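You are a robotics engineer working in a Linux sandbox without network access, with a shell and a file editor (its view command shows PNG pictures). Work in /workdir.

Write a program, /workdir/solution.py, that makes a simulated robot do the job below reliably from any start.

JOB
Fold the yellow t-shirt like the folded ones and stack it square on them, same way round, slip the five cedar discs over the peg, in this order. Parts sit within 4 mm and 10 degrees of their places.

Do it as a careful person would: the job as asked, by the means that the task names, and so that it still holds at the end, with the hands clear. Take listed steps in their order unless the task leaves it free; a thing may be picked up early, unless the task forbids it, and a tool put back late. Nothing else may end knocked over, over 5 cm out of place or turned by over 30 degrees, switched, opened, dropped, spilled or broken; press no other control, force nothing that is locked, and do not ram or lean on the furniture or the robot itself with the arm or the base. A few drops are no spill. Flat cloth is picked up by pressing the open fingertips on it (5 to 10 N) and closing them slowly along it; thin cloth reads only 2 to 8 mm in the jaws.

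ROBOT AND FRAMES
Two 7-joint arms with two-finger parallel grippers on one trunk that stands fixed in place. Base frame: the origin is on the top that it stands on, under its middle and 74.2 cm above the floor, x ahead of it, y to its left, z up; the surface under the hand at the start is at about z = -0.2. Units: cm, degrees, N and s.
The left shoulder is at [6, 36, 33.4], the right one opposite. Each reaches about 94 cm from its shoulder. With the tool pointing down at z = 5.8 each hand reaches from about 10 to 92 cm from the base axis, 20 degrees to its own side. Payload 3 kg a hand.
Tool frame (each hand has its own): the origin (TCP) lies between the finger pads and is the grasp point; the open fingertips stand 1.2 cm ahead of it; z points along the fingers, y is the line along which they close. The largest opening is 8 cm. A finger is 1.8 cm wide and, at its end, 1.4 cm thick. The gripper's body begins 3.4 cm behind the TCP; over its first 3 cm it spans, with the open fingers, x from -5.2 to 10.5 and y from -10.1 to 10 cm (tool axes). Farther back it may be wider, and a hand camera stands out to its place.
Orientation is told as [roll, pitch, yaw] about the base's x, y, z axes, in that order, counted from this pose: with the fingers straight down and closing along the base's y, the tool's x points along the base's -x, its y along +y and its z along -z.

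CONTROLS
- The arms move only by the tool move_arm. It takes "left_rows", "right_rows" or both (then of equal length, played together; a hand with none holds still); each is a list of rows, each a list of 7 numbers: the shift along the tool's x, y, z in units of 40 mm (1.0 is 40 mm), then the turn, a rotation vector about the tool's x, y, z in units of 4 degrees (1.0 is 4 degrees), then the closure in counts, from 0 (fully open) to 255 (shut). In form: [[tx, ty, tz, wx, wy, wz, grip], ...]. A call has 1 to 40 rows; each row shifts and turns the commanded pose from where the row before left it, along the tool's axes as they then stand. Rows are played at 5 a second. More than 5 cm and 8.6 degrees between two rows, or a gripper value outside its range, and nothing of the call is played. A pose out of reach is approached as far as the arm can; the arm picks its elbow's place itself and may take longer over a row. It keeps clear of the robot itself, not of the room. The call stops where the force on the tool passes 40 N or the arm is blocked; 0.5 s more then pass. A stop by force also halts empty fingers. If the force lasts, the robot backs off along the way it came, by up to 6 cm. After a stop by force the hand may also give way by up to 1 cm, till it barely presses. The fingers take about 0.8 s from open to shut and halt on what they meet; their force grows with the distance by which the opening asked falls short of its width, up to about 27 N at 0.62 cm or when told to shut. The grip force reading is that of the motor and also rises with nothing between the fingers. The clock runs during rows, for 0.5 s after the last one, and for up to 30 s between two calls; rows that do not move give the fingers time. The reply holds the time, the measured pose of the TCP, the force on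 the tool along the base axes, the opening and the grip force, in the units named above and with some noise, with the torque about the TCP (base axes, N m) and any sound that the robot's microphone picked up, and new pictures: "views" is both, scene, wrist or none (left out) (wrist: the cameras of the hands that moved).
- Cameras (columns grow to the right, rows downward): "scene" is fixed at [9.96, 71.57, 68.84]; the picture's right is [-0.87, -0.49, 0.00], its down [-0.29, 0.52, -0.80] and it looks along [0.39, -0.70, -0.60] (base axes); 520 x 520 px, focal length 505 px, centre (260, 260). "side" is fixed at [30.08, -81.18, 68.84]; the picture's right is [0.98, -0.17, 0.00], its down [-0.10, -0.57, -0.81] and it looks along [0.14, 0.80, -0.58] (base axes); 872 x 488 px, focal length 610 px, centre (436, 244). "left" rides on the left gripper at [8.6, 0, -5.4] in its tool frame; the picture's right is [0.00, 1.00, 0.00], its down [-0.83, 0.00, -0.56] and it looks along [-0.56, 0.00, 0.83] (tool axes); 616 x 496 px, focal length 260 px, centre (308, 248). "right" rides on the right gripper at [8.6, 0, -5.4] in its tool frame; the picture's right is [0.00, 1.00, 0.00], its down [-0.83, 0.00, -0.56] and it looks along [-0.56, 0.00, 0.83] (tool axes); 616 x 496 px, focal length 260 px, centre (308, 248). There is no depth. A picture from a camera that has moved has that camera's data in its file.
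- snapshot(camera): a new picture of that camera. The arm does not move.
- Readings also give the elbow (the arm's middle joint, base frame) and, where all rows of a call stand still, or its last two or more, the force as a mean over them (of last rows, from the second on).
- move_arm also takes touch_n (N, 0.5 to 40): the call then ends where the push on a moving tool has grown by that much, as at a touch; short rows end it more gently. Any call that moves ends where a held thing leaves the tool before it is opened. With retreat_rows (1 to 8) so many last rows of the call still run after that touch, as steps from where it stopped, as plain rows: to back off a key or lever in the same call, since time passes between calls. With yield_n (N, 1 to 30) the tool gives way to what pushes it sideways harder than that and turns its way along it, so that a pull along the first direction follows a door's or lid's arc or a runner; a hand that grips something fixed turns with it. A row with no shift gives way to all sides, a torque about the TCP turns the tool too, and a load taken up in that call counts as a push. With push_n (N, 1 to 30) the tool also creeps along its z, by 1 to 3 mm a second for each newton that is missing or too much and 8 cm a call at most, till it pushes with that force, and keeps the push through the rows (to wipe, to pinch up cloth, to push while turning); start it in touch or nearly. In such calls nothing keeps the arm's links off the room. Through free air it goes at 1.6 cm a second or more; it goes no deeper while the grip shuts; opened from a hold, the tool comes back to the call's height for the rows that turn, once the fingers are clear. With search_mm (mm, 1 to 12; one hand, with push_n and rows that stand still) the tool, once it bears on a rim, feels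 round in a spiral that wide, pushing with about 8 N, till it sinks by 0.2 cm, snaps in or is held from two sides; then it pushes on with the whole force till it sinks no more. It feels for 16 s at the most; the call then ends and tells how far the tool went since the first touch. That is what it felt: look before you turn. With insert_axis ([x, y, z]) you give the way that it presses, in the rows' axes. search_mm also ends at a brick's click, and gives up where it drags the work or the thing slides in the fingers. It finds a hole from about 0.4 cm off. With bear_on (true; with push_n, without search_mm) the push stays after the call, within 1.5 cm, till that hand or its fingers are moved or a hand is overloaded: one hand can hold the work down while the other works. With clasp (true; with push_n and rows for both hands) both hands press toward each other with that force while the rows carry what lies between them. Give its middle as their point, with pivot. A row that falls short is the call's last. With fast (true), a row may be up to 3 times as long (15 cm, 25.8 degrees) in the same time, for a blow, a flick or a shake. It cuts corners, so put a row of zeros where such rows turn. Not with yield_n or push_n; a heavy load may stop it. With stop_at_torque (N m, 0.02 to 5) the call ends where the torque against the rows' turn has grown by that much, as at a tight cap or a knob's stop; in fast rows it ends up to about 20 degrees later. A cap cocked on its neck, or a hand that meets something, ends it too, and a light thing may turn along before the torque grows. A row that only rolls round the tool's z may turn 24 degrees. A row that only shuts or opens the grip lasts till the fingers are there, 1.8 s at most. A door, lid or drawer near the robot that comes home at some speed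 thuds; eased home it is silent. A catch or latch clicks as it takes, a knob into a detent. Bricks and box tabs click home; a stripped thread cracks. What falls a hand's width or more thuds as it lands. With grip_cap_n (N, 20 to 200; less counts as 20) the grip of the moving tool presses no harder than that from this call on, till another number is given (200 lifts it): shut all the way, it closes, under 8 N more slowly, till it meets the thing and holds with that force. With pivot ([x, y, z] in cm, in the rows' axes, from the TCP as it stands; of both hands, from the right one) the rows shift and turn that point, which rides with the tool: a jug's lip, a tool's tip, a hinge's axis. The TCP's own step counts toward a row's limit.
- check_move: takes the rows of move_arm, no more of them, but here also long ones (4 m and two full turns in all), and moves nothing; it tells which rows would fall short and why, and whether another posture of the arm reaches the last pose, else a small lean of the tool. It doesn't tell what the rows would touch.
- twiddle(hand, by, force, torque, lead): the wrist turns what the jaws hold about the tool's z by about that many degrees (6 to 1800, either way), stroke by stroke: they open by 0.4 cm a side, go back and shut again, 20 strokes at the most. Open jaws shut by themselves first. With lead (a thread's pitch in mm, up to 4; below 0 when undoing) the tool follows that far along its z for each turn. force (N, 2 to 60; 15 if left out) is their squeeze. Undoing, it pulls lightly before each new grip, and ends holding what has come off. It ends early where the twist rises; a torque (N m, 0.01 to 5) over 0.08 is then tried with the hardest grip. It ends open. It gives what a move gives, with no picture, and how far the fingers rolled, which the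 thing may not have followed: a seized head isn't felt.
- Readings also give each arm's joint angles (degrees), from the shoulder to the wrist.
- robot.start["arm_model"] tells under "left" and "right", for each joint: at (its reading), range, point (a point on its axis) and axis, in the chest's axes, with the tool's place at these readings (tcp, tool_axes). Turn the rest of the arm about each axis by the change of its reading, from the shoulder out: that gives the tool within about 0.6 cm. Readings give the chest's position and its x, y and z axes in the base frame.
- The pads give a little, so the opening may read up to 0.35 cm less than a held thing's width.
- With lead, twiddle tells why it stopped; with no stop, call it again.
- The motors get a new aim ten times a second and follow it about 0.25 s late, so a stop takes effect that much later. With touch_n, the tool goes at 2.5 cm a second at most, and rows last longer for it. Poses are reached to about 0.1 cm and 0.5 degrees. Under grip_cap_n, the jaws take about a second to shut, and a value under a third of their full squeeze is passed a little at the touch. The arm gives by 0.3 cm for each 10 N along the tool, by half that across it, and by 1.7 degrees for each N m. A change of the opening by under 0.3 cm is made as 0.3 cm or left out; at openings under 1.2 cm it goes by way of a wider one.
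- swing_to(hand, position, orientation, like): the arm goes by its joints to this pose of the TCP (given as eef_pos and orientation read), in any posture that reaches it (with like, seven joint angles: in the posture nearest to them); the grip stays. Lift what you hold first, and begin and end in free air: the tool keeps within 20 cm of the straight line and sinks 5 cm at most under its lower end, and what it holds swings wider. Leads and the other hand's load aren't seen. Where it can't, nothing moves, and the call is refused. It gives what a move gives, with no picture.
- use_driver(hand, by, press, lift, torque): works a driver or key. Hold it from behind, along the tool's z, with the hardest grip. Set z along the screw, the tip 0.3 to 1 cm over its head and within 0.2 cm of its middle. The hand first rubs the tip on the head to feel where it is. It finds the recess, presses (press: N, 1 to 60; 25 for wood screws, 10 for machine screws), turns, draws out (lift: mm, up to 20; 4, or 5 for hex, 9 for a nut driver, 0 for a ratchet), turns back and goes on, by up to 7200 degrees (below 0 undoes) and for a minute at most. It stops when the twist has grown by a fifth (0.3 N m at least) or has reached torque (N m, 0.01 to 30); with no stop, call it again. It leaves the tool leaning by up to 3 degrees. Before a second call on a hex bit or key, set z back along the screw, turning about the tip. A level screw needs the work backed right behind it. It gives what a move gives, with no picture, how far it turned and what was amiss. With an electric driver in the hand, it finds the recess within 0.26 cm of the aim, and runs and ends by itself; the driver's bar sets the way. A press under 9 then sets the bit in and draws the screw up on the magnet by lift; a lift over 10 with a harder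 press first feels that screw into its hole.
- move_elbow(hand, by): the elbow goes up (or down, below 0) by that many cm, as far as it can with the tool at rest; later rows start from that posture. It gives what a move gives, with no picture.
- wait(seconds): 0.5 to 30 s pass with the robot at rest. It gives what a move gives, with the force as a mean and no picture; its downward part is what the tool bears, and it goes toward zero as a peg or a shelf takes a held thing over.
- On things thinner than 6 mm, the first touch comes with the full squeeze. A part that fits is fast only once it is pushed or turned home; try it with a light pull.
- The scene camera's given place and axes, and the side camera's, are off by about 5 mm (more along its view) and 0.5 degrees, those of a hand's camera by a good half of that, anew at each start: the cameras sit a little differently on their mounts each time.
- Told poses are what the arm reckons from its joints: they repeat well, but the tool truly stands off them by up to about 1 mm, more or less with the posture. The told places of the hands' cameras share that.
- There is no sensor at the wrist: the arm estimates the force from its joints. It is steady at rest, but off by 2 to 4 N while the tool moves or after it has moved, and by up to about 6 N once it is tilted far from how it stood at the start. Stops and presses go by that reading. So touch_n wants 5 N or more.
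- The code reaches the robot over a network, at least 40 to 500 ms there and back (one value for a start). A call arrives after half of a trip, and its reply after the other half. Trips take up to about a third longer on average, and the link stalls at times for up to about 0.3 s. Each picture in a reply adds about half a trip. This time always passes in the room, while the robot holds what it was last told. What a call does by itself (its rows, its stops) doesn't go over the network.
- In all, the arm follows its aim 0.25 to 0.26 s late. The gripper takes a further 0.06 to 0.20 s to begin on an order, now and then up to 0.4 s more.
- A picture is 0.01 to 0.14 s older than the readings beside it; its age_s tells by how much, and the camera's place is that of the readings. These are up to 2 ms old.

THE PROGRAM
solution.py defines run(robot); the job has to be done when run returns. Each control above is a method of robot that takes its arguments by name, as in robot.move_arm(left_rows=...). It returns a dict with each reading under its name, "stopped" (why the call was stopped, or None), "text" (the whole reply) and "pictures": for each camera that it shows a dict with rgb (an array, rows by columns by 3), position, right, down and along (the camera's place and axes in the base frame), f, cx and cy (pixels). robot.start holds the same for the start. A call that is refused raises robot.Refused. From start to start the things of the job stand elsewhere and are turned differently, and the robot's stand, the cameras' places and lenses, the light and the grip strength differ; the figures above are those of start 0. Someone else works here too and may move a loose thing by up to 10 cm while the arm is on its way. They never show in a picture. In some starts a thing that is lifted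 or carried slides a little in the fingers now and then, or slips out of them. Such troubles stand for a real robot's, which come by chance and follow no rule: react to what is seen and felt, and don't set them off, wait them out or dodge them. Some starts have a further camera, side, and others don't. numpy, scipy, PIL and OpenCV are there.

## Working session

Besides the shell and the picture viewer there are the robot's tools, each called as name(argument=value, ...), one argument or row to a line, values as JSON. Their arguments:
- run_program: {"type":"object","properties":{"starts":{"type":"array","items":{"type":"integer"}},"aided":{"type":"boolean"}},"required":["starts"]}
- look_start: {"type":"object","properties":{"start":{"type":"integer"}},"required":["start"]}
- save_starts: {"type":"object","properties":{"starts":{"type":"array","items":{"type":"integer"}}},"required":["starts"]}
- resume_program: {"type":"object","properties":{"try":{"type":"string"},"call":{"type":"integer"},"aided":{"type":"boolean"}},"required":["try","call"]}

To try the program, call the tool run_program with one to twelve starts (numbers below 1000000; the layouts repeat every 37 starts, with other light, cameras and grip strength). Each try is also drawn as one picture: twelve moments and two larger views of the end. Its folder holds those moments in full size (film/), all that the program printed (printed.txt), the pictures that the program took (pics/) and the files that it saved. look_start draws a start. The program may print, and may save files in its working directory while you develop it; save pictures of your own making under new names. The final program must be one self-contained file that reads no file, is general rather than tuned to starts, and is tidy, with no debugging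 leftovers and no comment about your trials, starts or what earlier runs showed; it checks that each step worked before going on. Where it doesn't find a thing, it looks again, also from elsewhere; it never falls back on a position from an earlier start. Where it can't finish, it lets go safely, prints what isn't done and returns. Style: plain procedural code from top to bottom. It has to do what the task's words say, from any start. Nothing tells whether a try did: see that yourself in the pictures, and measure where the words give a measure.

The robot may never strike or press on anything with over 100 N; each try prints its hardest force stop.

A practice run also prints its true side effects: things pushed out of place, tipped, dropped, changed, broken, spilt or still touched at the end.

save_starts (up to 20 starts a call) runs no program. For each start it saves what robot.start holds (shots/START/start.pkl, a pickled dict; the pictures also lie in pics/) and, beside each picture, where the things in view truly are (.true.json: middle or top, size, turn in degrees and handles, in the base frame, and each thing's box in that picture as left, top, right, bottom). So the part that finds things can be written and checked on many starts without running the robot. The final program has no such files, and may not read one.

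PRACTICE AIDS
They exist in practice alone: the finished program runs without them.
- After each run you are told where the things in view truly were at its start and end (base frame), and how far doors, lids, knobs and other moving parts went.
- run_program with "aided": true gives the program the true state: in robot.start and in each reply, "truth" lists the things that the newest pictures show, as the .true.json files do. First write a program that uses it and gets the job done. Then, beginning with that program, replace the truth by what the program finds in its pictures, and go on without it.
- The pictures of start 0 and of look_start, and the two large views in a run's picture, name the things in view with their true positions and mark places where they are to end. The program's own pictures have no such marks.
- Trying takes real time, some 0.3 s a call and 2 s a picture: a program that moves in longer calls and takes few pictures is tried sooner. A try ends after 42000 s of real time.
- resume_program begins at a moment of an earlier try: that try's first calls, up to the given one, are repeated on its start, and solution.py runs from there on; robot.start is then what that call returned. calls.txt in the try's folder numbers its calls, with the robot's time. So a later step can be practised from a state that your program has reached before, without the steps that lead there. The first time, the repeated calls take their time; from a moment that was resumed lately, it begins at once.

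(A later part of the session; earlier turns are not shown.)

run_program(
  starts=[24,14,421,428,431,436,441,442,443,444,445,446],
  aided=false,
)

```text
start 24: the program ran to its end; ended at 720 s after 349 calls; force stops 0; side effects: none; picture: runs/041_start24/film.png
truly, at the start (base frame, cm): yellow t-shirt middle [39.7, -71.0, 2.8], its own corners (two of the hem, then the upper outer ends) [[36.4, -71.6, 0.6], [38.8, -72.7, -0.1], [44.1, -80.4, -0.1], [38.7, -60.7, -0.1]], the middle of its top edge [44.3, -70.0, -0.1], 22% lying open; cedar disc middle [20.4, -20.0, 1.4], turned 75.0 degrees; cedar disc middle [22.1, -13.6, 1.4], turned 75.0 degrees; cedar disc middle [20.2, -5.6, 1.0], turned 142.0 degrees; cedar disc middle [25.5, -0.8, 1.4], turned 75.0 degrees; cedar disc middle [27.6, 9.2, 1.1], turned 88.0 degrees; folded green t-shirt middle [51.8, -9.5, 3.7], turned 76.0 degrees; folded blue t-shirt middle [52.1, -8.7, 1.6], turned 74.0 degrees; washing board middle [47.9, -7.9, 4.6], turned 75.0 degrees; orange towel middle [65.4, 15.2, 2.2], its own corners [[67.8, 22.9, 0.2], [55.4, 15.9, 1.2], [72.8, 8.0, 0.0], [63.7, 21.9, 5.1]], 24% lying open; cedar board middle [23.8, -7.2, 0.2], turned 75.0 degrees
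truly, at the end (base frame, cm): yellow t-shirt middle [52.1, -9.4, 6.3], its own corners (two of the hem, then the upper outer ends) [[43.3, -9.3, 5.2], [46.2, -1.7, 5.7], [46.5, -11.9, 6.4], [49.9, -4.2, 6.4]], the middle of its top edge [40.6, -8.2, 4.8], 26% lying open; cedar disc middle [34.0, -4.2, 6.2], turned 165.0 degrees; cedar disc middle [34.0, -4.3, 1.4], turned 169.0 degrees; cedar disc middle [34.0, -4.2, 7.8], turned 109.0 degrees; cedar disc middle [34.0, -4.2, 3.0], turned 164.0 degrees; cedar disc middle [34.0, -4.1, 4.6], turned 171.0 degrees; folded green t-shirt middle [51.8, -9.5, 3.7], turned 76.0 degrees; washing board middle [48.0, -8.0, 4.6], turned 75.0 degrees; folded blue t-shirt middle [52.1, -8.7, 1.6], turned 74.0 degrees; cedar board middle [23.8, -7.3, 0.2], turned 75.0 degrees; orange towel middle [65.4, 15.2, 2.2], its own corners [[67.8, 22.9, 0.2], [55.4, 15.9, 1.2], [72.8, 8.0, 0.0], [63.7, 21.9, 5.1]], 24% lying open

start 14: the program ran to its end; ended at 1607 s after 581 calls; force stops 2, the hardest at 55 N; side effects: none; picture: runs/041_start14/film.png
truly, at the start (base frame, cm): yellow t-shirt middle [23.5, -66.8, 2.6], its own corners (two of the hem, then the upper outer ends) [[20.1, -67.3, 0.4], [22.5, -68.5, -0.3], [27.6, -76.4, -0.4], [22.7, -56.5, -0.3]], the middle of its top edge [28.1, -66.0, -0.3], 21% lying open; cedar disc middle [6.8, -15.3, 1.1], turned -178.0 degrees; cedar disc middle [8.1, -9.3, 1.1], turned -166.0 degrees; cedar disc middle [11.4, -4.3, 1.1], turned 76.0 degrees; cedar disc middle [13.0, 2.1, 1.1], turned 76.0 degrees; cedar disc middle [12.7, 7.8, 1.1], turned 160.0 degrees; folded green t-shirt middle [39.4, -6.2, 3.4], turned 77.0 degrees; folded blue t-shirt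 middle [39.7, -5.4, 1.3], turned 74.0 degrees; washing board middle [35.5, -4.7, 4.3], turned 76.0 degrees; orange towel middle [52.7, 18.6, 2.0], its own corners [[55.0, 26.4, 0.0], [42.7, 19.2, 1.0], [60.2, 11.6, -0.2], [50.9, 25.3, 4.9]], 24% lying open
truly, at the end (base frame, cm): yellow t-shirt middle [39.5, -6.3, 5.9], its own corners (two of the hem, then the upper outer ends) [[30.5, -6.9, 6.7], [34.9, -1.6, 4.8], [32.7, -9.1, 7.2], [35.0, -0.2, 5.3]], the middle of its top edge [28.8, -3.9, 4.9], 26% lying open; cedar disc middle [21.7, -1.3, 7.5], turned -79.0 degrees; cedar disc middle [21.7, -1.3, 1.1], turned -93.0 degrees; cedar disc middle [21.7, -1.3, 5.9], turned 178.0 degrees; cedar disc middle [21.7, -1.4, 4.3], turned 160.0 degrees; cedar disc middle [21.8, -1.3, 2.7], turned -144.0 degrees; folded green t-shirt middle [39.6, -6.3, 3.4], turned 77.0 degrees; washing board middle [35.8, -4.8, 4.3], turned 76.0 degrees; folded blue t-shirt middle [39.9, -5.5, 1.3], turned 75.0 degrees; cedar board middle [11.4, -4.3, -0.1], turned 76.0 degrees; orange towel middle [52.7, 18.6, 2.0], its own corners [[55.0, 26.4, 0.0], [42.7, 19.2, 1.0], [60.2, 11.6, -0.2], [50.9, 25.3, 4.9]], 24% lying open

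start 421: the program ran to its end; ended at 1882 s after 516 calls; force stops 1, the hardest at 40 N; side effects: none; picture: runs/041_start421/film.png
truly, at the start (base frame, cm): yellow t-shirt middle [63.8, -30.7, 2.9], its own corners (two of the hem, then the upper outer ends) [[61.8, -33.4, 0.6], [64.3, -32.5, -0.1], [73.5, -34.5, -0.1], [56.0, -23.9, 0.0]], the middle of its top edge [66.5, -26.8, 0.0], 21% lying open; cedar disc middle [15.6, -6.0, 1.4], turned -133.0 degrees; cedar disc middle [12.3, -0.9, 1.4], turned -121.0 degrees; cedar disc middle [11.1, 5.0, 1.4], turned 121.0 degrees; cedar disc middle [7.7, 10.7, 1.4], turned 121.0 degrees; cedar disc middle [3.5, 14.5, 1.4], turned -155.0 degrees; folded green t-shirt middle [32.2, 23.5, 3.7], turned 122.0 degrees; folded blue t-shirt middle [31.9, 24.2, 1.6], turned 119.0 degrees
truly, at the end (base frame, cm): yellow t-shirt middle [58.1, -11.6, 0.7], its own corners (two of the hem, then the upper outer ends) [[62.0, -34.6, 0.3], [66.2, -32.3, 0.0], [66.9, 0.7, 1.6], [54.6, -1.7, -0.1]], the middle of its top edge [52.5, 8.0, 0.4], 49% lying open; cedar disc middle [15.6, -6.0, 1.4], turned -133.0 degrees; cedar disc middle [12.3, -0.9, 1.4], turned -121.0 degrees; cedar disc middle [11.1, 5.0, 1.4], turned 121.0 degrees; cedar disc middle [7.7, 10.7, 1.4], turned 121.0 degrees; cedar disc middle [3.5, 14.5, 1.4], turned -155.0 degrees; orange towel middle [24.1, 50.4, 2.3], its own corners [[20.2, 57.5, 0.3], [16.6, 43.8, 1.3], [34.4, 50.7, 0.1], [18.1, 53.9, 5.2]], 24% lying open; folded green t-shirt middle [32.2, 23.5, 3.7], turned 122.0 degrees; folded blue t-shirt middle [31.9, 24.2, 1.6], turned 119.0 degrees
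Not done: the shirt isn't folded and stacked squarely.
Not done: not all five discs are on the peg.

start 428: the program ran to its end; ended at 1374 s after 582 calls; force stops 1, the hardest at 40 N; side effects: none; picture: runs/041_start428/film.png
truly, at the start (base frame, cm): yellow t-shirt middle [47.9, -42.9, 2.2], its own corners (two of the hem, then the upper outer ends) [[45.6, -45.4, 0.0], [48.2, -44.8, -0.7], [57.0, -47.9, -0.7], [40.9, -35.3, -0.7]], the middle of its top edge [51.0, -39.4, -0.7], 21% lying open; cedar disc middle [14.2, -15.5, 0.5], turned -65.0 degrees; cedar disc middle [20.5, -12.8, 0.6], turned -57.0 degrees; cedar disc middle [14.8, 1.2, 0.8], turned 99.0 degrees; cedar disc middle [13.8, 7.7, 0.8], turned 99.0 degrees; cedar disc middle [10.0, 14.1, 0.8], turned -167.0 degrees; folded green t-shirt middle [41.3, 10.5, 3.1], turned 100.0 degrees; folded blue t-shirt middle [41.2, 11.3, 1.0], turned 98.0 degrees; washing board middle [37.1, 10.3, 4.0], turned 99.0 degrees
truly, at the end (base frame, cm): yellow t-shirt middle [41.0, 10.6, 5.6], its own corners (two of the hem, then the upper outer ends) [[33.0, 5.6, 4.9], [32.6, 10.0, 4.3], [37.7, 8.1, 4.7], [35.2, 12.3, 6.8]], the middle of its top edge [30.1, 8.8, 4.2], 26% lying open; cedar disc middle [22.8, 8.0, 5.6], turned 9.0 degrees; cedar disc middle [22.8, 8.1, 0.8], turned 22.0 degrees; cedar disc middle [22.8, 8.1, 2.4], turned 172.0 degrees; cedar disc middle [22.9, 7.9, 4.0], turned 173.0 degrees; cedar disc middle [22.8, 8.1, 7.2], turned -81.0 degrees; folded green t-shirt middle [41.2, 10.5, 3.1], turned 100.0 degrees; washing board middle [37.1, 10.3, 4.0], turned 99.0 degrees; folded blue t-shirt middle [41.2, 11.3, 1.0], turned 98.0 degrees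; cedar board middle [14.8, 1.2, -0.4], turned 99.0 degrees; orange towel middle [43.7, 38.5, 1.7], its own corners [[42.7, 46.5, -0.3], [34.3, 35.1, 0.6], [53.4, 35.0, -0.5], [39.4, 44.0, 4.5]], 24% lying open

start 431: the program ran to its end; ended at 795 s after 325 calls; force stops 0; side effects: none; picture: runs/041_start431/film.png
truly, at the start (base frame, cm): yellow t-shirt middle [39.7, -71.0, 3.0], its own corners (two of the hem, then the upper outer ends) [[36.4, -71.6, 0.8], [38.8, -72.7, 0.1], [44.1, -80.4, 0.1], [38.7, -60.7, 0.2]], the middle of its top edge [44.3, -70.0, 0.2], 22% lying open; cedar disc middle [20.4, -20.0, 1.6], turned 75.0 degrees; cedar disc middle [22.1, -13.6, 1.6], turned 75.0 degrees; cedar disc middle [20.2, -5.6, 1.3], turned 142.0 degrees; cedar disc middle [25.5, -0.8, 1.6], turned 75.0 degrees; cedar disc middle [27.6, 9.2, 1.4], turned 88.0 degrees; folded green t-shirt middle [51.8, -9.5, 3.9], turned 76.0 degrees; folded blue t-shirt middle [52.1, -8.7, 1.8], turned 74.0 degrees; washing board middle [47.9, -7.9, 4.8], turned 75.0 degrees; orange towel middle [65.4, 15.2, 2.5], its own corners [[67.8, 22.9, 0.5], [55.4, 15.9, 1.5], [72.8, 8.0, 0.3], [63.7, 21.9, 5.3]], 24% lying open; cedar board middle [23.8, -7.2, 0.4], turned 75.0 degrees
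truly, at the end (base frame, cm): yellow t-shirt middle [52.7, -9.5, 6.5], its own corners (two of the hem, then the upper outer ends) [[45.5, -9.6, 5.5], [48.5, -3.7, 6.5], [46.3, -9.2, 7.7], [48.8, -6.5, 5.7]], the middle of its top edge [41.5, -7.4, 5.7], 27% lying open; cedar disc middle [34.0, -4.3, 8.0], turned 170.0 degrees; cedar disc middle [33.9, -4.2, 1.6], turned 160.0 degrees; cedar disc middle [33.9, -4.3, 3.2], turned -132.0 degrees; cedar disc middle [34.0, -4.3, 4.8], turned 166.0 degrees; cedar disc middle [33.9, -4.2, 6.4], turned 164.0 degrees; folded green t-shirt middle [51.8, -9.5, 3.9], turned 76.0 degrees; washing board middle [47.9, -7.9, 4.8], turned 75.0 degrees; folded blue t-shirt middle [52.1, -8.7, 1.8], turned 74.0 degrees; cedar board middle [23.4, -7.1, 0.4], turned 75.0 degrees; orange towel middle [65.4, 15.2, 2.5], its own corners [[67.8, 22.9, 0.5], [55.4, 15.9, 1.5], [72.8, 8.0, 0.3], [63.7, 21.9, 5.3]], 24% lying open

start 436: the program ran to its end; ended at 886 s after 372 calls; force stops 0; side effects: none; picture: runs/041_start436/film.png
truly, at the start (base frame, cm): yellow t-shirt middle [26.1, -35.5, 2.4], its own corners (two of the hem, then the upper outer ends) [[22.8, -34.6, 0.2], [24.5, -36.6, -0.5], [25.8, -45.9, -0.5], [29.7, -25.8, -0.5]], the middle of its top edge [30.6, -36.6, -0.5], 21% lying open; cedar disc middle [21.1, 11.8, 1.0], turned -153.0 degrees; cedar disc middle [28.6, 17.3, 1.0], turned -179.0 degrees; cedar disc middle [27.6, 27.6, 0.7], turned -45.0 degrees; cedar disc middle [35.3, 30.2, 1.0], turned -71.0 degrees; cedar disc middle [37.7, 37.9, 0.8], turned 153.0 degrees; folded green t-shirt middle [55.9, 13.8, 3.3], turned 61.0 degrees; washing board middle [52.6, 16.3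, 4.2], turned 60.0 degrees; folded blue t-shirt middle [56.4, 14.5, 1.2], turned 58.0 degrees; cedar board middle [29.6, 23.5, -0.2], turned 60.0 degrees; orange towel middle [75.6, 34.0, 1.8], its own corners [[80.0, 40.8, -0.2], [66.2, 37.3, 0.8], [80.9, 25.1, -0.4], [75.8, 40.9, 4.7]], 24% lying open
truly, at the end (base frame, cm): yellow t-shirt middle [57.2, 13.4, 5.8], its own corners (two of the hem, then the upper outer ends) [[46.9, 15.9, 4.6], [49.5, 22.5, 5.4], [53.9, 15.0, 6.2], [57.6, 18.2, 5.7]], the middle of its top edge [48.6, 18.9, 5.0], 25% lying open; cedar disc middle [40.2, 23.6, 1.0], turned -97.0 degrees; cedar disc middle [40.1, 23.6, 2.6], turned -126.0 degrees; cedar disc middle [40.2, 23.7, 4.2], turned 14.0 degrees; cedar disc middle [40.2, 23.5, 5.8], turned -18.0 degrees; cedar disc middle [40.1, 23.7, 7.4], turned -166.0 degrees; folded green t-shirt middle [55.9, 13.8, 3.3], turned 61.0 degrees; washing board middle [52.7, 16.3, 4.2], turned 60.0 degrees; folded blue t-shirt middle [56.4, 14.5, 1.2], turned 58.0 degrees; cedar board middle [29.7, 23.4, -0.2], turned 60.0 degrees; orange towel middle [75.6, 34.0, 1.8], its own corners [[80.0, 40.8, -0.2], [66.2, 37.3, 0.8], [80.9, 25.1, -0.4], [75.8, 40.9, 4.7]], 24% lying open

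start 441: the program ran to its end; ended at 1284 s after 574 calls; force stops 1, the hardest at 40 N; side effects: none; picture: runs/041_start441/film.png
truly, at the start (base frame, cm): yellow t-shirt middle [58.5, -26.9, 2.2], its own corners (two of the hem, then the upper outer ends) [[55.6, -28.8, 0.0], [58.3, -28.8, -0.7], [66.1, -34.0, -0.7], [53.6, -17.8, -0.7]], the middle of its top edge [62.4, -24.3, -0.7], 21% lying open; cedar disc middle [19.4, -1.2, 0.8], turned 76.0 degrees; cedar disc middle [17.3, 6.5, 0.8], turned 171.0 degrees; cedar disc middle [15.8, 12.4, 0.8], turned -93.0 degrees; cedar disc middle [16.7, 19.6, 0.8], turned 104.0 degrees; cedar disc middle [12.7, 25.1, 0.8], turned 18.0 degrees; folded green t-shirt middle [43.9, 24.7, 3.1], turned 105.0 degrees; folded blue t-shirt middle [43.7, 25.6, 1.0], turned 103.0 degrees; washing board middle [39.8, 24.2, 4.0], turned 104.0 degrees; orange towel middle [43.9, 52.9, 1.6], its own corners [[42.3, 60.8, -0.4], [34.8, 48.7, 0.6], [53.8, 50.2, -0.6], [39.1, 58.0, 4.5]], 24% lying open
truly, at the end (base frame, cm): yellow t-shirt middle [45.0, 24.8, 5.8], its own corners (two of the hem, then the upper outer ends) [[40.7, 19.8, 4.5], [40.4, 26.9, 4.8], [40.6, 22.0, 6.0], [39.1, 25.6, 4.2]], the middle of its top edge [34.1, 21.2, 4.3], 26% lying open; cedar disc middle [25.8, 20.7, 0.8], turned 144.0 degrees; cedar disc middle [25.8, 20.7, 2.4], turned -122.0 degrees; cedar disc middle [25.7, 20.8, 4.0], turned -19.0 degrees; cedar disc middle [25.7, 20.8, 5.6], turned 171.0 degrees; cedar disc middle [25.7, 20.8, 7.2], turned 88.0 degrees; folded green t-shirt middle [43.9, 24.7, 3.1], turned 105.0 degrees; washing board middle [39.8, 24.2, 4.0], turned 104.0 degrees; folded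 blue t-shirt middle [43.8, 25.6, 1.0], turned 103.0 degrees; cedar board middle [18.3, 13.2, -0.4], turned 104.0 degrees; orange towel middle [43.9, 52.9, 1.6], its own corners [[42.3, 60.8, -0.4], [34.8, 48.7, 0.6], [53.8, 50.2, -0.6], [39.1, 58.0, 4.5]], 24% lying open

start 442: the program ran to its end; ended at 1122 s after 550 calls; force stops 1, the hardest at 226 N; side effects: none; picture: runs/041_start442/film.png
truly, at the start (base frame, cm): yellow t-shirt middle [67.8, -36.8, 2.5], its own corners (two of the hem, then the upper outer ends) [[64.8, -38.2, 0.3], [67.4, -38.7, -0.4], [74.4, -44.9, -0.4], [64.2, -27.1, -0.4]], the middle of its top edge [72.0, -34.7, -0.4], 22% lying open; cedar disc middle [26.0, -4.5, 0.8], turned 119.0 degrees; cedar disc middle [26.8, 6.2, 1.1], turned 102.0 degrees; cedar disc middle [25.4, 12.6, 1.1], turned 102.0 degrees; cedar disc middle [24.0, 19.1, 1.1], turned 102.0 degrees; cedar disc middle [21.1, 28.9, 0.8], turned -96.0 degrees; folded green t-shirt middle [51.3, 23.2, 3.4], turned 103.0 degrees; folded blue t-shirt middle [51.2, 24.1, 1.3], turned 101.0 degrees; washing board middle [47.2, 22.9, 4.3], turned 102.0 degrees; cedar board middle [25.4, 12.6, -0.1], turned 102.0 degrees; orange towel middle [52.3, 51.4, 2.0], its own corners [[51.0, 59.3, 0.0], [43.1, 47.5, 0.9], [62.2, 48.3, -0.2], [47.8, 56.6, 4.8]], 24% lying open
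truly, at the end (base frame, cm): yellow t-shirt middle [51.8, 22.6, 6.1], its own corners (two of the hem, then the upper outer ends) [[45.0, 20.4, 5.2], [44.2, 22.7, 4.6], [47.5, 21.5, 5.0], [44.1, 23.5, 6.8]], the middle of its top edge [41.2, 20.6, 4.7], 25% lying open; cedar disc middle [33.1, 20.0, 1.1], turned 175.0 degrees; cedar disc middle [33.1, 20.0, 2.7], turned 170.0 degrees; cedar disc middle [33.1, 20.0, 4.3], turned 170.0 degrees; cedar disc middle [33.1, 19.9, 5.9], turned 170.0 degrees; cedar disc middle [33.1, 20.0, 7.5], turned -26.0 degrees; cedar board middle [25.4, 12.6, -0.1], turned 102.0 degrees; washing board middle [47.3, 22.9, 4.3], turned 102.0 degrees; folded green t-shirt middle [51.4, 23.3, 3.4], turned 103.0 degrees; folded blue t-shirt middle [51.3, 24.1, 1.3], turned 100.0 degrees; orange towel middle [52.3, 51.4, 2.0], its own corners [[51.0, 59.3, 0.0], [43.1, 47.5, 0.9], [62.2, 48.3, -0.2], [47.8, 56.6, 4.8]], 24% lying open
Not done: not all five discs are on the peg.

start 443: the program ran to its end; ended at 660 s after 326 calls; force stops 0; side effects: none; picture: runs/041_start443/film.png
truly, at the start (base frame, cm): yellow t-shirt middle [56.4, -41.8, 2.8], its own corners (two of the hem, then the upper outer ends) [[53.1, -42.3, 0.6], [55.5, -43.5, -0.1], [60.4, -51.4, -0.1], [55.8, -31.5, -0.1]], the middle of its top edge [61.1, -41.0, 0.0], 21% lying open; cedar disc middle [28.5, -8.1, 1.2], turned -16.0 degrees; cedar disc middle [25.1, -1.4, 1.4], turned 89.0 degrees; cedar disc middle [25.3, 5.2, 1.4], turned 89.0 degrees; cedar disc middle [25.4, 11.7, 1.4], turned 89.0 degrees; cedar disc middle [27.0, 21.8, 1.2], turned 38.0 degrees; folded green t-shirt middle [52.9, 9.6, 3.7], turned 90.0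 degrees; folded blue t-shirt middle [53.0, 10.5, 1.6], turned 88.0 degrees; washing board middle [48.9, 10.2, 4.6], turned 89.0 degrees; cedar board middle [25.3, 5.2, 0.2], turned 89.0 degrees
truly, at the end (base frame, cm): yellow t-shirt middle [53.8, 10.1, 6.2], its own corners (two of the hem, then the upper outer ends) [[45.4, 10.2, 5.0], [48.1, 16.5, 5.4], [48.0, 7.3, 6.9], [48.9, 12.5, 5.9]], the middle of its top edge [42.6, 10.3, 5.0], 26% lying open; cedar disc middle [34.6, 10.4, 1.4], turned 59.0 degrees; cedar disc middle [34.5, 10.3, 3.0], turned 162.0 degrees; cedar disc middle [34.5, 10.4, 4.6], turned 132.0 degrees; cedar disc middle [34.5, 10.5, 6.2], turned 162.0 degrees; cedar disc middle [34.6, 10.4, 7.8], turned 135.0 degrees; folded green t-shirt middle [53.1, 9.6, 3.7], turned 90.0 degrees; washing board middle [49.0, 10.1, 4.6], turned 89.0 degrees; folded blue t-shirt middle [53.2, 10.4, 1.6], turned 88.0 degrees; cedar board middle [25.3, 5.1, 0.2], turned 89.0 degrees; orange towel middle [60.3, 36.8, 2.3], its own corners [[60.8, 44.9, 0.3], [50.4, 35.2, 1.3], [69.2, 31.6, 0.1], [57.0, 43.0, 5.1]], 24% lying open

start 444: the program ran to its end; ended at 714 s after 368 calls; force stops 0; side effects: none; picture: runs/041_start444/film.png
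truly, at the start (base frame, cm): yellow t-shirt middle [60.0, -36.0, 2.8], its own corners (two of the hem, then the upper outer ends) [[56.8, -37.1, 0.6], [59.3, -37.8, -0.1], [65.7, -44.7, -0.1], [57.5, -26.0, -0.1]], the middle of its top edge [64.4, -34.4, -0.1], 21% lying open; cedar disc middle [30.3, -2.8, 1.1], turned 84.0 degrees; cedar disc middle [28.7, 7.2, 1.4], turned 96.0 degrees; cedar disc middle [28.0, 13.8, 1.4], turned 96.0 degrees; cedar disc middle [27.4, 20.4, 1.4], turned 96.0 degrees; cedar disc middle [22.7, 29.6, 1.1], turned 67.0 degrees; folded green t-shirt middle [55.0, 21.5, 3.7], turned 97.0 degrees; folded blue t-shirt middle [55.0, 22.4, 1.6], turned 94.0 degrees; washing board middle [50.8, 21.6, 4.6], turned 96.0 degrees; orange towel middle [59.0, 49.4, 2.3], its own corners [[58.5, 57.5, 0.3], [49.4, 46.6, 1.2], [68.5, 45.3, 0.1], [55.1, 55.1, 5.1]], 24% lying open; cedar board middle [28.0, 13.8, 0.2], turned 96.0 degrees
truly, at the end (base frame, cm): yellow t-shirt middle [55.5, 21.9, 6.3], its own corners (two of the hem, then the upper outer ends) [[50.5, 18.4, 6.7], [45.7, 26.7, 6.2], [52.7, 19.5, 5.9], [52.4, 23.9, 6.8]], the middle of its top edge [44.2, 21.1, 4.9], 25% lying open; cedar disc middle [36.4, 20.6, 1.4], turned 151.0 degrees; cedar disc middle [36.4, 20.4, 3.0], turned 163.0 degrees; cedar disc middle [36.4, 20.5, 4.6], turned 163.0 degrees; cedar disc middle [36.4, 20.6, 6.2], turned 172.0 degrees; cedar disc middle [36.4, 20.4, 7.8], turned 122.0 degrees; folded green t-shirt middle [55.0, 21.7, 3.7], turned 96.0 degrees; washing board middle [50.8, 21.8, 4.6], turned 95.0 degrees; folded blue t-shirt middle [55.0, 22.6, 1.6], turned 94.0 degrees; cedar board middle [28.0, 13.8, 0.2], turned 96.0 degrees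; orange towel middle [59.0, 49.4, 2.3], its own corners [[58.5, 57.5, 0.3], [49.4, 46.6, 1.2], [68.5, 45.3, 0.1], [55.1, 55.1, 5.1]], 24% lying open

start 445: the program ran to its end; ended at 1291 s after 484 calls; force stops 0; side effects: none; picture: runs/041_start445/film.png
truly, at the start (base frame, cm): yellow t-shirt middle [38.8, -49.5, 2.6], its own corners (two of the hem, then the upper outer ends) [[35.6, -50.6, 0.4], [38.2, -51.3, -0.3], [44.6, -58.1, -0.4], [36.1, -39.5, -0.3]], the middle of its top edge [43.2, -47.8, -0.3], 22% lying open; cedar disc middle [15.9, -8.3, 0.9], turned 80.0 degrees; cedar disc middle [19.2, -1.5, 1.1], turned 13.0 degrees; cedar disc middle [22.1, 6.8, 1.1], turned 79.0 degrees; cedar disc middle [23.4, 13.2, 1.1], turned 79.0 degrees; cedar disc middle [24.6, 19.7, 1.1], turned 79.0 degrees; folded green t-shirt middle [50.1, 6.4, 3.4], turned 80.0 degrees; folded blue t-shirt middle [50.4, 7.2, 1.3], turned 78.0 degrees; washing board middle [46.2, 7.7, 4.3], turned 79.0 degrees; orange towel middle [62.1, 31.9, 2.0], its own corners [[63.9, 39.8, 0.0], [52.1, 32.0, 1.0], [70.0, 25.3, -0.2], [59.9, 38.5, 4.9]], 24% lying open
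truly, at the end (base frame, cm): yellow t-shirt middle [51.2, 7.2, 6.0], its own corners (two of the hem, then the upper outer ends) [[42.1, 7.2, 4.6], [47.6, 11.9, 5.0], [45.6, 6.7, 6.5], [47.1, 12.8, 4.8]], the middle of its top edge [39.9, 9.7, 4.6], 27% lying open; cedar disc middle [32.1, 10.4, 7.5], turned -118.0 degrees; cedar disc middle [32.1, 10.5, 1.1], turned 86.0 degrees; cedar disc middle [32.1, 10.4, 2.7], turned 149.0 degrees; cedar disc middle [32.0, 10.3, 4.3], turned 145.0 degrees; cedar disc middle [32.0, 10.5, 5.9], turned 148.0 degrees; folded green t-shirt middle [50.5, 7.1, 3.4], turned 83.0 degrees; washing board middle [46.3, 7.7, 4.3], turned 79.0 degrees; folded blue t-shirt middle [50.4, 7.2, 1.3], turned 78.0 degrees; cedar board middle [22.1, 6.8, -0.1], turned 79.0 degrees; orange towel middle [62.1, 31.9, 2.0], its own corners [[63.9, 39.8, 0.0], [52.1, 32.0, 1.0], [70.0, 25.3, -0.2], [59.9, 38.5, 4.9]], 24% lying open

start 446: the program ran to its end; ended at 674 s after 324 calls; force stops 1, the hardest at 40 N; side effects: none; picture: runs/041_start446/film.png
truly, at the start (base frame, cm): yellow t-shirt middle [53.7, -46.2, 2.5], its own corners (two of the hem, then the upper outer ends) [[50.6, -47.4, 0.3], [53.2, -48.0, -0.4], [59.8, -54.6, -0.4], [50.6, -36.3, -0.4]], the middle of its top edge [58.0, -44.3, -0.4], 21% lying open; cedar disc middle [14.8, -10.4, 1.1], turned -159.0 degrees; cedar disc middle [16.1, -2.0, 1.1], turned 99.0 degrees; cedar disc middle [11.4, 4.9, 0.8], turned -139.0 degrees; cedar disc middle [14.0, 11.0, 1.1], turned 99.0 degrees; cedar disc middle [13.7, 20.1, 1.1], turned -64.0 degrees; folded green t-shirt middle [41.5, 13.7, 3.4], turned 100.0 degrees; folded blue t-shirt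 middle [41.5, 14.6, 1.3], turned 98.0 degrees; washing board middle [37.4, 13.6, 4.3], turned 99.0 degrees; orange towel middle [44.0, 41.8, 2.0], its own corners [[43.1, 49.8, 0.0], [34.6, 38.4, 0.9], [53.7, 38.3, -0.2], [39.7, 47.3, 4.8]], 24% lying open
truly, at the end (base frame, cm): yellow t-shirt middle [42.2, 14.0, 5.8], its own corners (two of the hem, then the upper outer ends) [[34.2, 11.3, 5.4], [31.8, 16.2, 5.0], [37.4, 8.6, 6.3], [35.4, 17.5, 6.0]], the middle of its top edge [31.3, 13.4, 4.7], 25% lying open; cedar disc middle [23.1, 11.3, 1.1], turned -80.0 degrees; cedar disc middle [23.1, 11.2, 2.7], turned 174.0 degrees; cedar disc middle [23.2, 11.3, 4.3], turned -68.0 degrees; cedar disc middle [23.2, 11.3, 5.9], turned 173.0 degrees; cedar disc middle [23.3, 11.3, 7.5], turned 10.0 degrees; folded green t-shirt middle [41.6, 13.7, 3.4], turned 100.0 degrees; washing board middle [37.5, 13.6, 4.3], turned 99.0 degrees; folded blue t-shirt middle [41.5, 14.5, 1.3], turned 98.0 degrees; cedar board middle [15.1, 4.5, -0.1], turned 99.0 degrees; orange towel middle [44.0, 41.8, 2.0], its own corners [[43.1, 49.8, 0.0], [34.6, 38.4, 0.9], [53.7, 38.3, -0.2], [39.7, 47.3, 4.8]], 24% lying open
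```

```bash
cd /workdir; grep -n "force on the to" runs/041_start*/log.txt | sed 's/the force on the tool passed its limit//; s/(the readings are from after the stop)//' | cut -c10-260; n=$(grep -n "226 N" runs/041_start442/log.txt | cut -d: -f1); sed -n "$((n-22)),$((n+22))p" runs/041_start442/log.txt | cut -c1-250
```

```text
start14/log.txt:44:[433.5 1674]    remark: ['stopped in row 7 (right hand):  at 55 N '] [0.38, 0.27] [[52, 65, 4, 61, -15, 67, -33], [-41, 24, 11, 147, 39, 9, -118]]
start14/log.txt:74:[643.2 2400]    remark: ['stopped in row 8 (right hand):  at 51 N '] [0.32, 0.23] [[67, 45, 4, 99, -20, 54, -25], [71, -24, -133, 161, -52, 32, -151]]
start421/log.txt:181:[1552.4 10696]    remark: ['stopped in row 6 (right hand):  at 40 N '] [7.98, 0.51] [[-24, -31, -1, 148, -1, 63, -55], [-10, 27, -4, 142, 11, 11, -137]]
start428/log.txt:133:[804.4 3363]    remark: ['stopped in row 4 (right hand):  at 40 N '] [8.0, 2.52] [[-24, -31, -1, 148, -1, 63, -55], [-24, 33, 0, 130, 1, 17, -136]]
start441/log.txt:25:[172.9  608]    remark: ['stopped in row 3 (right hand):  at 40 N '] [3.31, 3.34] [[32, 62, 5, 68, 1, 63, -156], [59, 28, -4, 140, -42, 10, 107]]
start442/log.txt:304:[1117.1 2281]    remark: ['stopped in row 7 (left hand):  at 226 N '] [5.59, 7.99] [[27, 6, 1, 169, 0, 5, 70], [-97, -39, -2, 151, -2, 69, 1]]
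start446/log.txt:62:[379.7 1565]    remark: ['stopped in row 13 (right hand):  at 40 N '] [7.99, 5.58] []
[1063.3 2234]    swung r [18, -28, -48, 57, 32, -19, -19]  
[1068.4 2235]    remark: ['right hand short: row 2 (row 2: the arm is stretched; short by 1.9 cm and 0.0 degrees)'] [8.01, 7.99] [[-97, -39, -2, 151, -2, 69, 2], [51, 72, -12, 26, 30, 124, 27]]
[1070.1 2236]    remark: ['right hand short: row 1 (row 1: the arm is stretched; short by 4.5 cm and 0.0 degrees)'] [8.01, 7.99] [[-97, -39, -2, 151, -2, 69, 2], [51, 72, -11, 25, 30, 124, 27]]
[1071.1 2237]    remark: ['right hand short: row 1 (row 1: the arm is stretched; short by 9.9 cm and 0.0 degrees)'] [8.01, 7.99] [[-97, -39, -2, 151, -2, 69, 2], [51, 72, -11, 25, 30, 124, 27]]
[1071.1 2237]    GO FAILED {'right': ([44.0, 27.6, 16.6, 24.0, 40.2, 17.9], [43.9, 17.9, 19.0, 23.7, 40.0, 17.6], -8.8, [27.7, -11.7, 35.6])}
[1071.1 2237]    SWING FAILED right [44.0, 27.6, 16.6, 24.0, 40.2, 17.9] -8.8 None
[1071.1 2237]    fetch_disc False [8.01, 7.99]
[1074.0 2239]    discs [] err []
[1074.0 2240]    discs [] err []
[1077.0 2242]    find_peg [32.27, 19.96, 9.11]
[1081.4 2245]    find_peg [33.07, 16.68, 9.11]
[1083.0 2247]    find_peg [33.84, 13.58, 9.11]
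[1084.7 2248]    find_peg [33.97, 13.11, 9.11]
[1086.3 2250]    find_peg [34.24, 12.09, 9.11]
[1093.3 2255]    find_peg [34.71, 12.29, 9.11]
[1095.0 2257]    find_peg [34.82, 12.52, 9.11]
[1095.0 2257] locate_peg True [34.53, 12.31, 9.11] {'centre': None, 'yaw': None, 'foot_top_z': None}
[1101.7 2261]    find_peg [34.16, 11.71, 9.11]
[1101.7 2262]    discs [[32.1, 21.7]] err []
[1107.5 2266] plan_grasp ('left', [32.5, 22.3, 1.1, 42.0, 0.0, 0.0], -1.4) 1 left hand would fall short: row 1, 2 (row 1: the arm would meet the robot's body; short by 41.3 cm and 40.0 degrees; another posture of the arm reaches the last pose)
[1113.6 2271]    discs [] err []
[1113.6 2271]    discs [[34.1, 20.7]] err []
[1117.1 2281]    remark: ['stopped in row 7 (left hand): the force on the tool passed its limit at 226 N (the readings are from after the stop)'] [5.59, 7.99] [[27, 6, 1, 169, 0, 5, 70], [-97, -39, -2, 151, -2, 69, 1]]
[1117.1 2281]    GO FAILED {'left': ([34.1, 20.7, 3.7, 42.0, 0.0, 0.0], [34.2, 20.6, 5.8, 42.1, -0.3, 0.3], -1.4, [16.2, 30.5, 63.9])}
[1117.1 2281]    lower 5.09 5.6 [34.2, 20.6, 5.8, 42.1, -0.3, 0.3]  
[1119.9 2296]    fetch_disc False [5.59, 7.99]
[1119.9 2296]    thread_discs False [5.59, 7.99]
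```

```bash
cd /workdir && python3 dev/lg.py 041 421 | sed 's/[LR]tip0.9@14//g' | cut -c1-200
```

```text
== 421 
o03 e1.36/1 sleeves+1L c1 (120>105) r-33 
o04 e0.33/0 diagonal-1R c2 (74>122) r-32 Lhand1.3@14 
o05 e0.29/-1 edge+1L c4 (-3>131) r41 
o06 e0.26/1 crease-1L c596 (135>149) r-31 
o07 fold c6 (149>149) r14 
o08 STRIP True [16.5, 43.5] widths [15.9, 15.7, 15.6, 15.3, 15.5] dot [-0.1, 10.0] fold c505 (58>121) r21 Llim-2.6@13 Lself-0.6@12 arms-0.9@2 {l:the robot's body} stack_on_pile None 
o10 e1.26/0 sleeves+1L c1 (121>103) r-33 
o11 e0.23/1 edge-1L c4 (-32>120) r-42 
o12 e0.28/1 crease+1L c454 (124>154) r30  
o13 fold c0 (155>155) r-14 
o14 STRIP True [16.8, 43.9] widths [15.7, 16.0, 15.6, 15.5, 15.4] dot [1.3, 9.9] fold c530 (66>121) r21 Llim-2.3@13 Lself-0.2@12 arms-1.2@2 {l:the other arm} stack_on_pile None 
o16 e1.10/0 sleeves+1L c0 (111>103) r-33 
o17 e0.29/1 edge-1R c11 (148>34) r-40 Rlim1.3@11 
o18 e0.30/-1 edge+1L c4 (208>108) r41  
o19 e0.25/1 crease+1L c489 (105>123) r33 
o20 fold c2 (123>123) r-14 
o21 STRIP False [19.7, 44.7] widths [16.4, 17.0, 16.7, 19.2, 18.5] dot [-2.9, 9.8] stack_on_pile None 
o22 e0.75/1 sleeves+1L c2 (140>106) r-33 
o23 e0.45/1 edge-1L c0 (130>122) r-42 
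o24 e1.07/0 sleeves+1L c0 (121>107) r-33 
o25 e1.21/0 sleeves+1L c1 (105>105) r-33 
o26 e1.09/0 
o27 e1.36/0 sleeves+1L c1 (108>105) r-33 
o28 e0.98/0 sleeves+1L c1 (107>105) r-33 
o29 e1.14/0 {stopped in row 6 (right hand): the force on the to} 
o30 e1.32/0 sleeves+1L c1 (125>105) r-33 
o31 e0.76/0 sleeves+1L c0 (104>104) r-33 
o32 e0.13/0 edge+1R c8 (73>36) r-40 
o33 e0.21/1 crease+1L c524 (212>103) r31 Ltip1.1@14 
o34 fold c0 (104>104) r-14 
o35 STRIP False [21.0, 44.5] widths [16.2, 16.0, 15.4, 19.1, 17.2] dot [-3.5, 9.8] stack_on_pile None
```

```bash
cd /workdir && sed -n '/FINAL fault/,$p' runs/041_start442/log.txt | grep -v "swung\|closed\|discs \[\] " | sed "s/ err \[\]//; s/{'centre': None.*//; s/^\[\([0-9]*\)[^]]*\] */\1 /" | cut -c1-130 | head -120
```

```text
366 FINAL fault 1.5 at [-0.5, -0.9] 1.0 size [22.3, 18.3] fill 0.89 None None
375 find_peg [32.5, 19.76, 9.11]
379 find_peg [32.8, 19.56, 9.11]
386 find_peg [33.27, 20.24, 9.11]
388 find_peg [33.32, 20.31, 9.11]
388 locate_peg True [33.06, 19.93, 9.11] 
394 find_peg [32.46, 19.83, 9.11]
394 discs [[24.8, 12.6], [26.1, 6.1], [23.4, 19.0], [20.5, 28.9], [25.4, -4.5]]
394 plan_grasp ('right', [26.0, -4.4, 1.1, 0.0, 0.0, 0.0], 8.3)  
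400 discs [[25.1, -4.6], [26.2, 6.0], [24.8, 12.4], [23.8, 18.4]]
407 touch True z 1.98 [25.11, -4.58] [-1.0, 1.3, -0.4] 5.61
408 lower 0.90 5.6 [25.1, -4.6, 1.6, 0.1, -0.1, -0.1]  
419 touch True z 1.72 [44.96, -2.93] [-0.3, 0.3, 0.0] 3.47
423 fetch_disc True [8.01, 5.58]
429 discs [[46.5, -3.4], [26.6, 6.1], [25.2, 12.7], [23.9, 19.2]]
436 touch False z 1.39 [46.5, -3.48] [-1.4, 1.1, 0.3] 6.48
436 lower 0.19 6.5 [46.5, -3.5, 0.9, 130.2, -0.3, 0.1]  
442 grip_centred True [8.01, 3.59]
449 touch False z 9.75 [33.11, 19.84] [-1.9, 0.6, 0.1] 3.57
450 touch False z 9.92 [33.05, 19.94] [-1.9, 0.3, -1.1] 3.57
454 touch False z 6.86 [33.11, 19.91] [-1.6, 0.6, 0.5] 3.57
456 slip_over_peg True [8.01, 5.58]
462 find_peg [32.45, 19.85, 9.11]
462 discs [[26.1, 6.2], [24.8, 12.6], [23.5, 19.0], [20.6, 28.9]]
462 plan_grasp ('right', [26.7, 6.3, 1.1, 54.0, 0.0, 0.0], 8.4)  
467 discs [[25.0, 12.1], [26.3, 5.7], [23.7, 18.5]]
474 touch True z 1.98 [26.37, 5.82] [-2.3, 1.1, 0.5] 5.58
475 lower 0.91 5.6 [26.4, 5.8, 1.6, 54.0, -0.1, -0.4]  
486 touch False z 1.26 [44.9, -2.92] [-2.0, 1.1, 2.9] 3.49
489 fetch_disc True [8.01, 5.59]
495 discs [[45.6, -3.0], [25.3, 12.7], [23.9, 19.2], [33.3, 20.1]]
501 touch False z 1.38 [45.61, -3.0] [-1.1, 2.2, 0.9] 6.49
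501 lower 0.18 6.5 [45.6, -3.0, 0.9, 130.6, 0.2, -0.2]  
507 grip_centred True [8.01, 3.59]
514 touch False z 9.68 [33.02, 19.79] [-2.1, 1.1, 1.1] 3.59
515 touch False z 9.68 [33.09, 19.99] [-1.1, 0.0, -1.0] 3.59
519 touch False z 6.91 [33.07, 20.0] [-1.1, 1.1, 1.1] 3.59
521 slip_over_peg True [8.01, 5.59]
527 find_peg [32.41, 19.95, 9.11]
527 discs [[24.7, 12.6], [23.4, 19.1], [20.5, 28.9], [32.6, 19.9]]
527 plan_grasp ('right', [25.3, 12.7, 1.1, 48.0, 0.0, 0.0], 7.7)  
532 discs [[24.9, 12.2], [23.6, 18.5]]
539 touch True z 2.01 [24.88, 12.33] [-1.3, 1.0, -0.3] 5.59
540 lower 0.88 5.6 [24.9, 12.3, 1.6, 47.6, -0.0, -0.0]  
553 touch False z 1.28 [45.06, -3.07] [-2.8, -0.3, 3.1] 3.57
556 fetch_disc True [8.01, 5.58]
562 discs [[45.9, -3.1], [23.9, 19.2]]
568 touch False z 1.40 [45.79, -3.16] [-1.6, 1.2, 0.1] 6.48
568 lower 0.20 6.5 [45.8, -3.2, 0.9, 130.1, -0.0, -0.0]  
574 grip_centred True [8.01, 3.59]
581 touch False z 9.75 [33.05, 19.93] [-1.5, 2.0, -0.2] 3.59
582 touch False z 9.76 [33.05, 19.92] [-0.7, 2.4, -0.3] 3.59
586 touch False z 6.87 [33.0, 19.94] [-1.1, 0.8, -0.4] 3.59
588 slip_over_peg True [8.01, 5.58]
594 find_peg [32.35, 20.06, 9.11]
598 find_peg [32.67, 19.77, 9.11]
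599 find_peg [32.71, 19.71, 9.11]
606 find_peg [33.19, 20.41, 9.11]
608 find_peg [33.26, 20.49, 9.11]
608 locate_peg True [32.98, 20.1, 9.11] 
615 find_peg [32.36, 19.99, 9.11]
615 discs [[23.4, 19.1], [20.6, 29.0], [32.6, 19.9]]
615 plan_grasp ('right', [24.1, 19.2, 1.1, 0.0, 0.0, 0.0], 4.4)  
619 discs [[23.4, 19.1], [20.4, 28.7]]
626 touch True z 2.00 [23.38, 19.15] [-1.0, 1.0, -0.6] 5.59
627 lower 0.89 5.6 [23.4, 19.2, 1.6, -0.2, -0.0, -0.1]  
640 touch True z 1.28 [45.12, -3.04] [-1.2, 0.8, 0.1] 3.49
644 fetch_disc True [8.01, 5.59]
651 discs [[46.1, -3.6]]
657 touch False z 1.35 [46.12, -3.6] [-1.3, -0.3, -0.5] 6.49
657 lower 0.15 6.5 [46.1, -3.6, 0.9, 130.3, 0.1, 0.1]  
664 grip_centred True [8.01, 3.59]
670 touch True z 10.80 [33.0, 20.08] [-2.2, 2.2, -0.3] 3.59
674 touch False z 9.54 [32.96, 20.06] [-0.4, -0.5, 2.2] 3.59
676 touch True z 9.44 [32.97, 20.07] [-1.6, 0.2, -0.2] 3.59
677 touch True z 9.42 [32.97, 20.06] [-2.1, 0.3, -0.6] 3.59
679 touch True z 9.41 [32.97, 20.05] [-1.9, 0.9, -0.5] 3.59
681 slip_over_peg True [8.01, 5.59]
686 find_peg [32.47, 20.1, 9.11]
686 discs [[20.6, 29.0], [32.4, 19.9]]
686 plan_grasp ('right', [21.2, 29.1, 1.1, 162.0, 11.4, -3.7], 2.2)  
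688 REFUSED [23.8, 28.2, 16.6] [0.0, -12.0, 162.0] it found no way there; nothing moved
691 REFUSED [23.8, 28.2, 16.6] [0.0, -12.0, 162.0] it found no way there; nothing moved
699 discs [[21.8, 28.8]]
705 touch True z 2.15 [21.9, 28.78] [-2.3, 2.5, 1.5] 5.59
706 lower 1.05 5.6 [21.9, 28.8, 1.8, 162.1, 11.3, -4.0]  
718 touch True z 1.54 [44.95, -2.96] [-3.2, 1.3, 0.8] 3.47
721 fetch_disc True [8.01, 5.58]
726 discs [[44.5, -3.2]]
732 touch False z 1.51 [44.5, -3.18] [-2.1, -0.5, 1.4] 6.48
732 lower 0.31 6.5 [44.5, -3.2, 1.0, 130.3, -0.0, -0.0]  
738 grip_centred True [8.01, 3.49]
745 touch False z 9.84 [32.99, 19.98] [-1.8, 1.3, -0.2] 3.49
746 touch False z 9.95 [33.0, 20.08] [-0.4, 2.4, -1.8] 3.49
749 touch True z 8.70 [33.01, 20.14] [-1.6, 3.9, 1.1] 3.49
751 slip_over_peg True [8.01, 5.59]
757 find_peg [33.81, 13.56, 9.11]
761 find_peg [34.19, 11.98, 9.11]
762 find_peg [34.29, 11.53, 9.11]
764 find_peg [34.28, 11.37, 9.11]
771 find_peg [34.83, 12.11, 9.11]
773 find_peg [34.93, 12.22, 9.11]
773 locate_peg True [34.61, 11.79, 9.11] 
779 find_peg [34.21, 11.54, 9.11]
779 discs [[32.1, 21.8]]
779 plan_grasp ('right', [32.5, 22.0, 1.1, -24.0, -11.0, 4.9], 2.1)  
784 discs [[61.8, 47.8]]
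784 fetch_disc False [8.01, 7.99]
787 discs [[29.6, 25.3]]
790 find_peg [32.31, 19.93, 9.11]
795 find_peg [33.16, 16.56, 9.11]
796 find_peg [33.95, 13.15, 9.11]
798 find_peg [34.26, 11.97, 9.11]
800 find_peg [34.34, 11.53, 9.11]
807 find_peg [34.74, 12.15, 9.11]
808 find_peg [34.88, 12.27, 9.11]
808 locate_peg True [34.61, 11.9, 9.11] 
815 find_peg [34.14, 11.74, 9.11]
815 discs [[32.1, 21.7]]
821 plan_grasp ('left', [32.5, 21.9, 1.1, -24.0, 0.0, -0.0], 0.4) 1 left hand would fall short: row 1, 2 (row 1: joint 2, 4 at its
```

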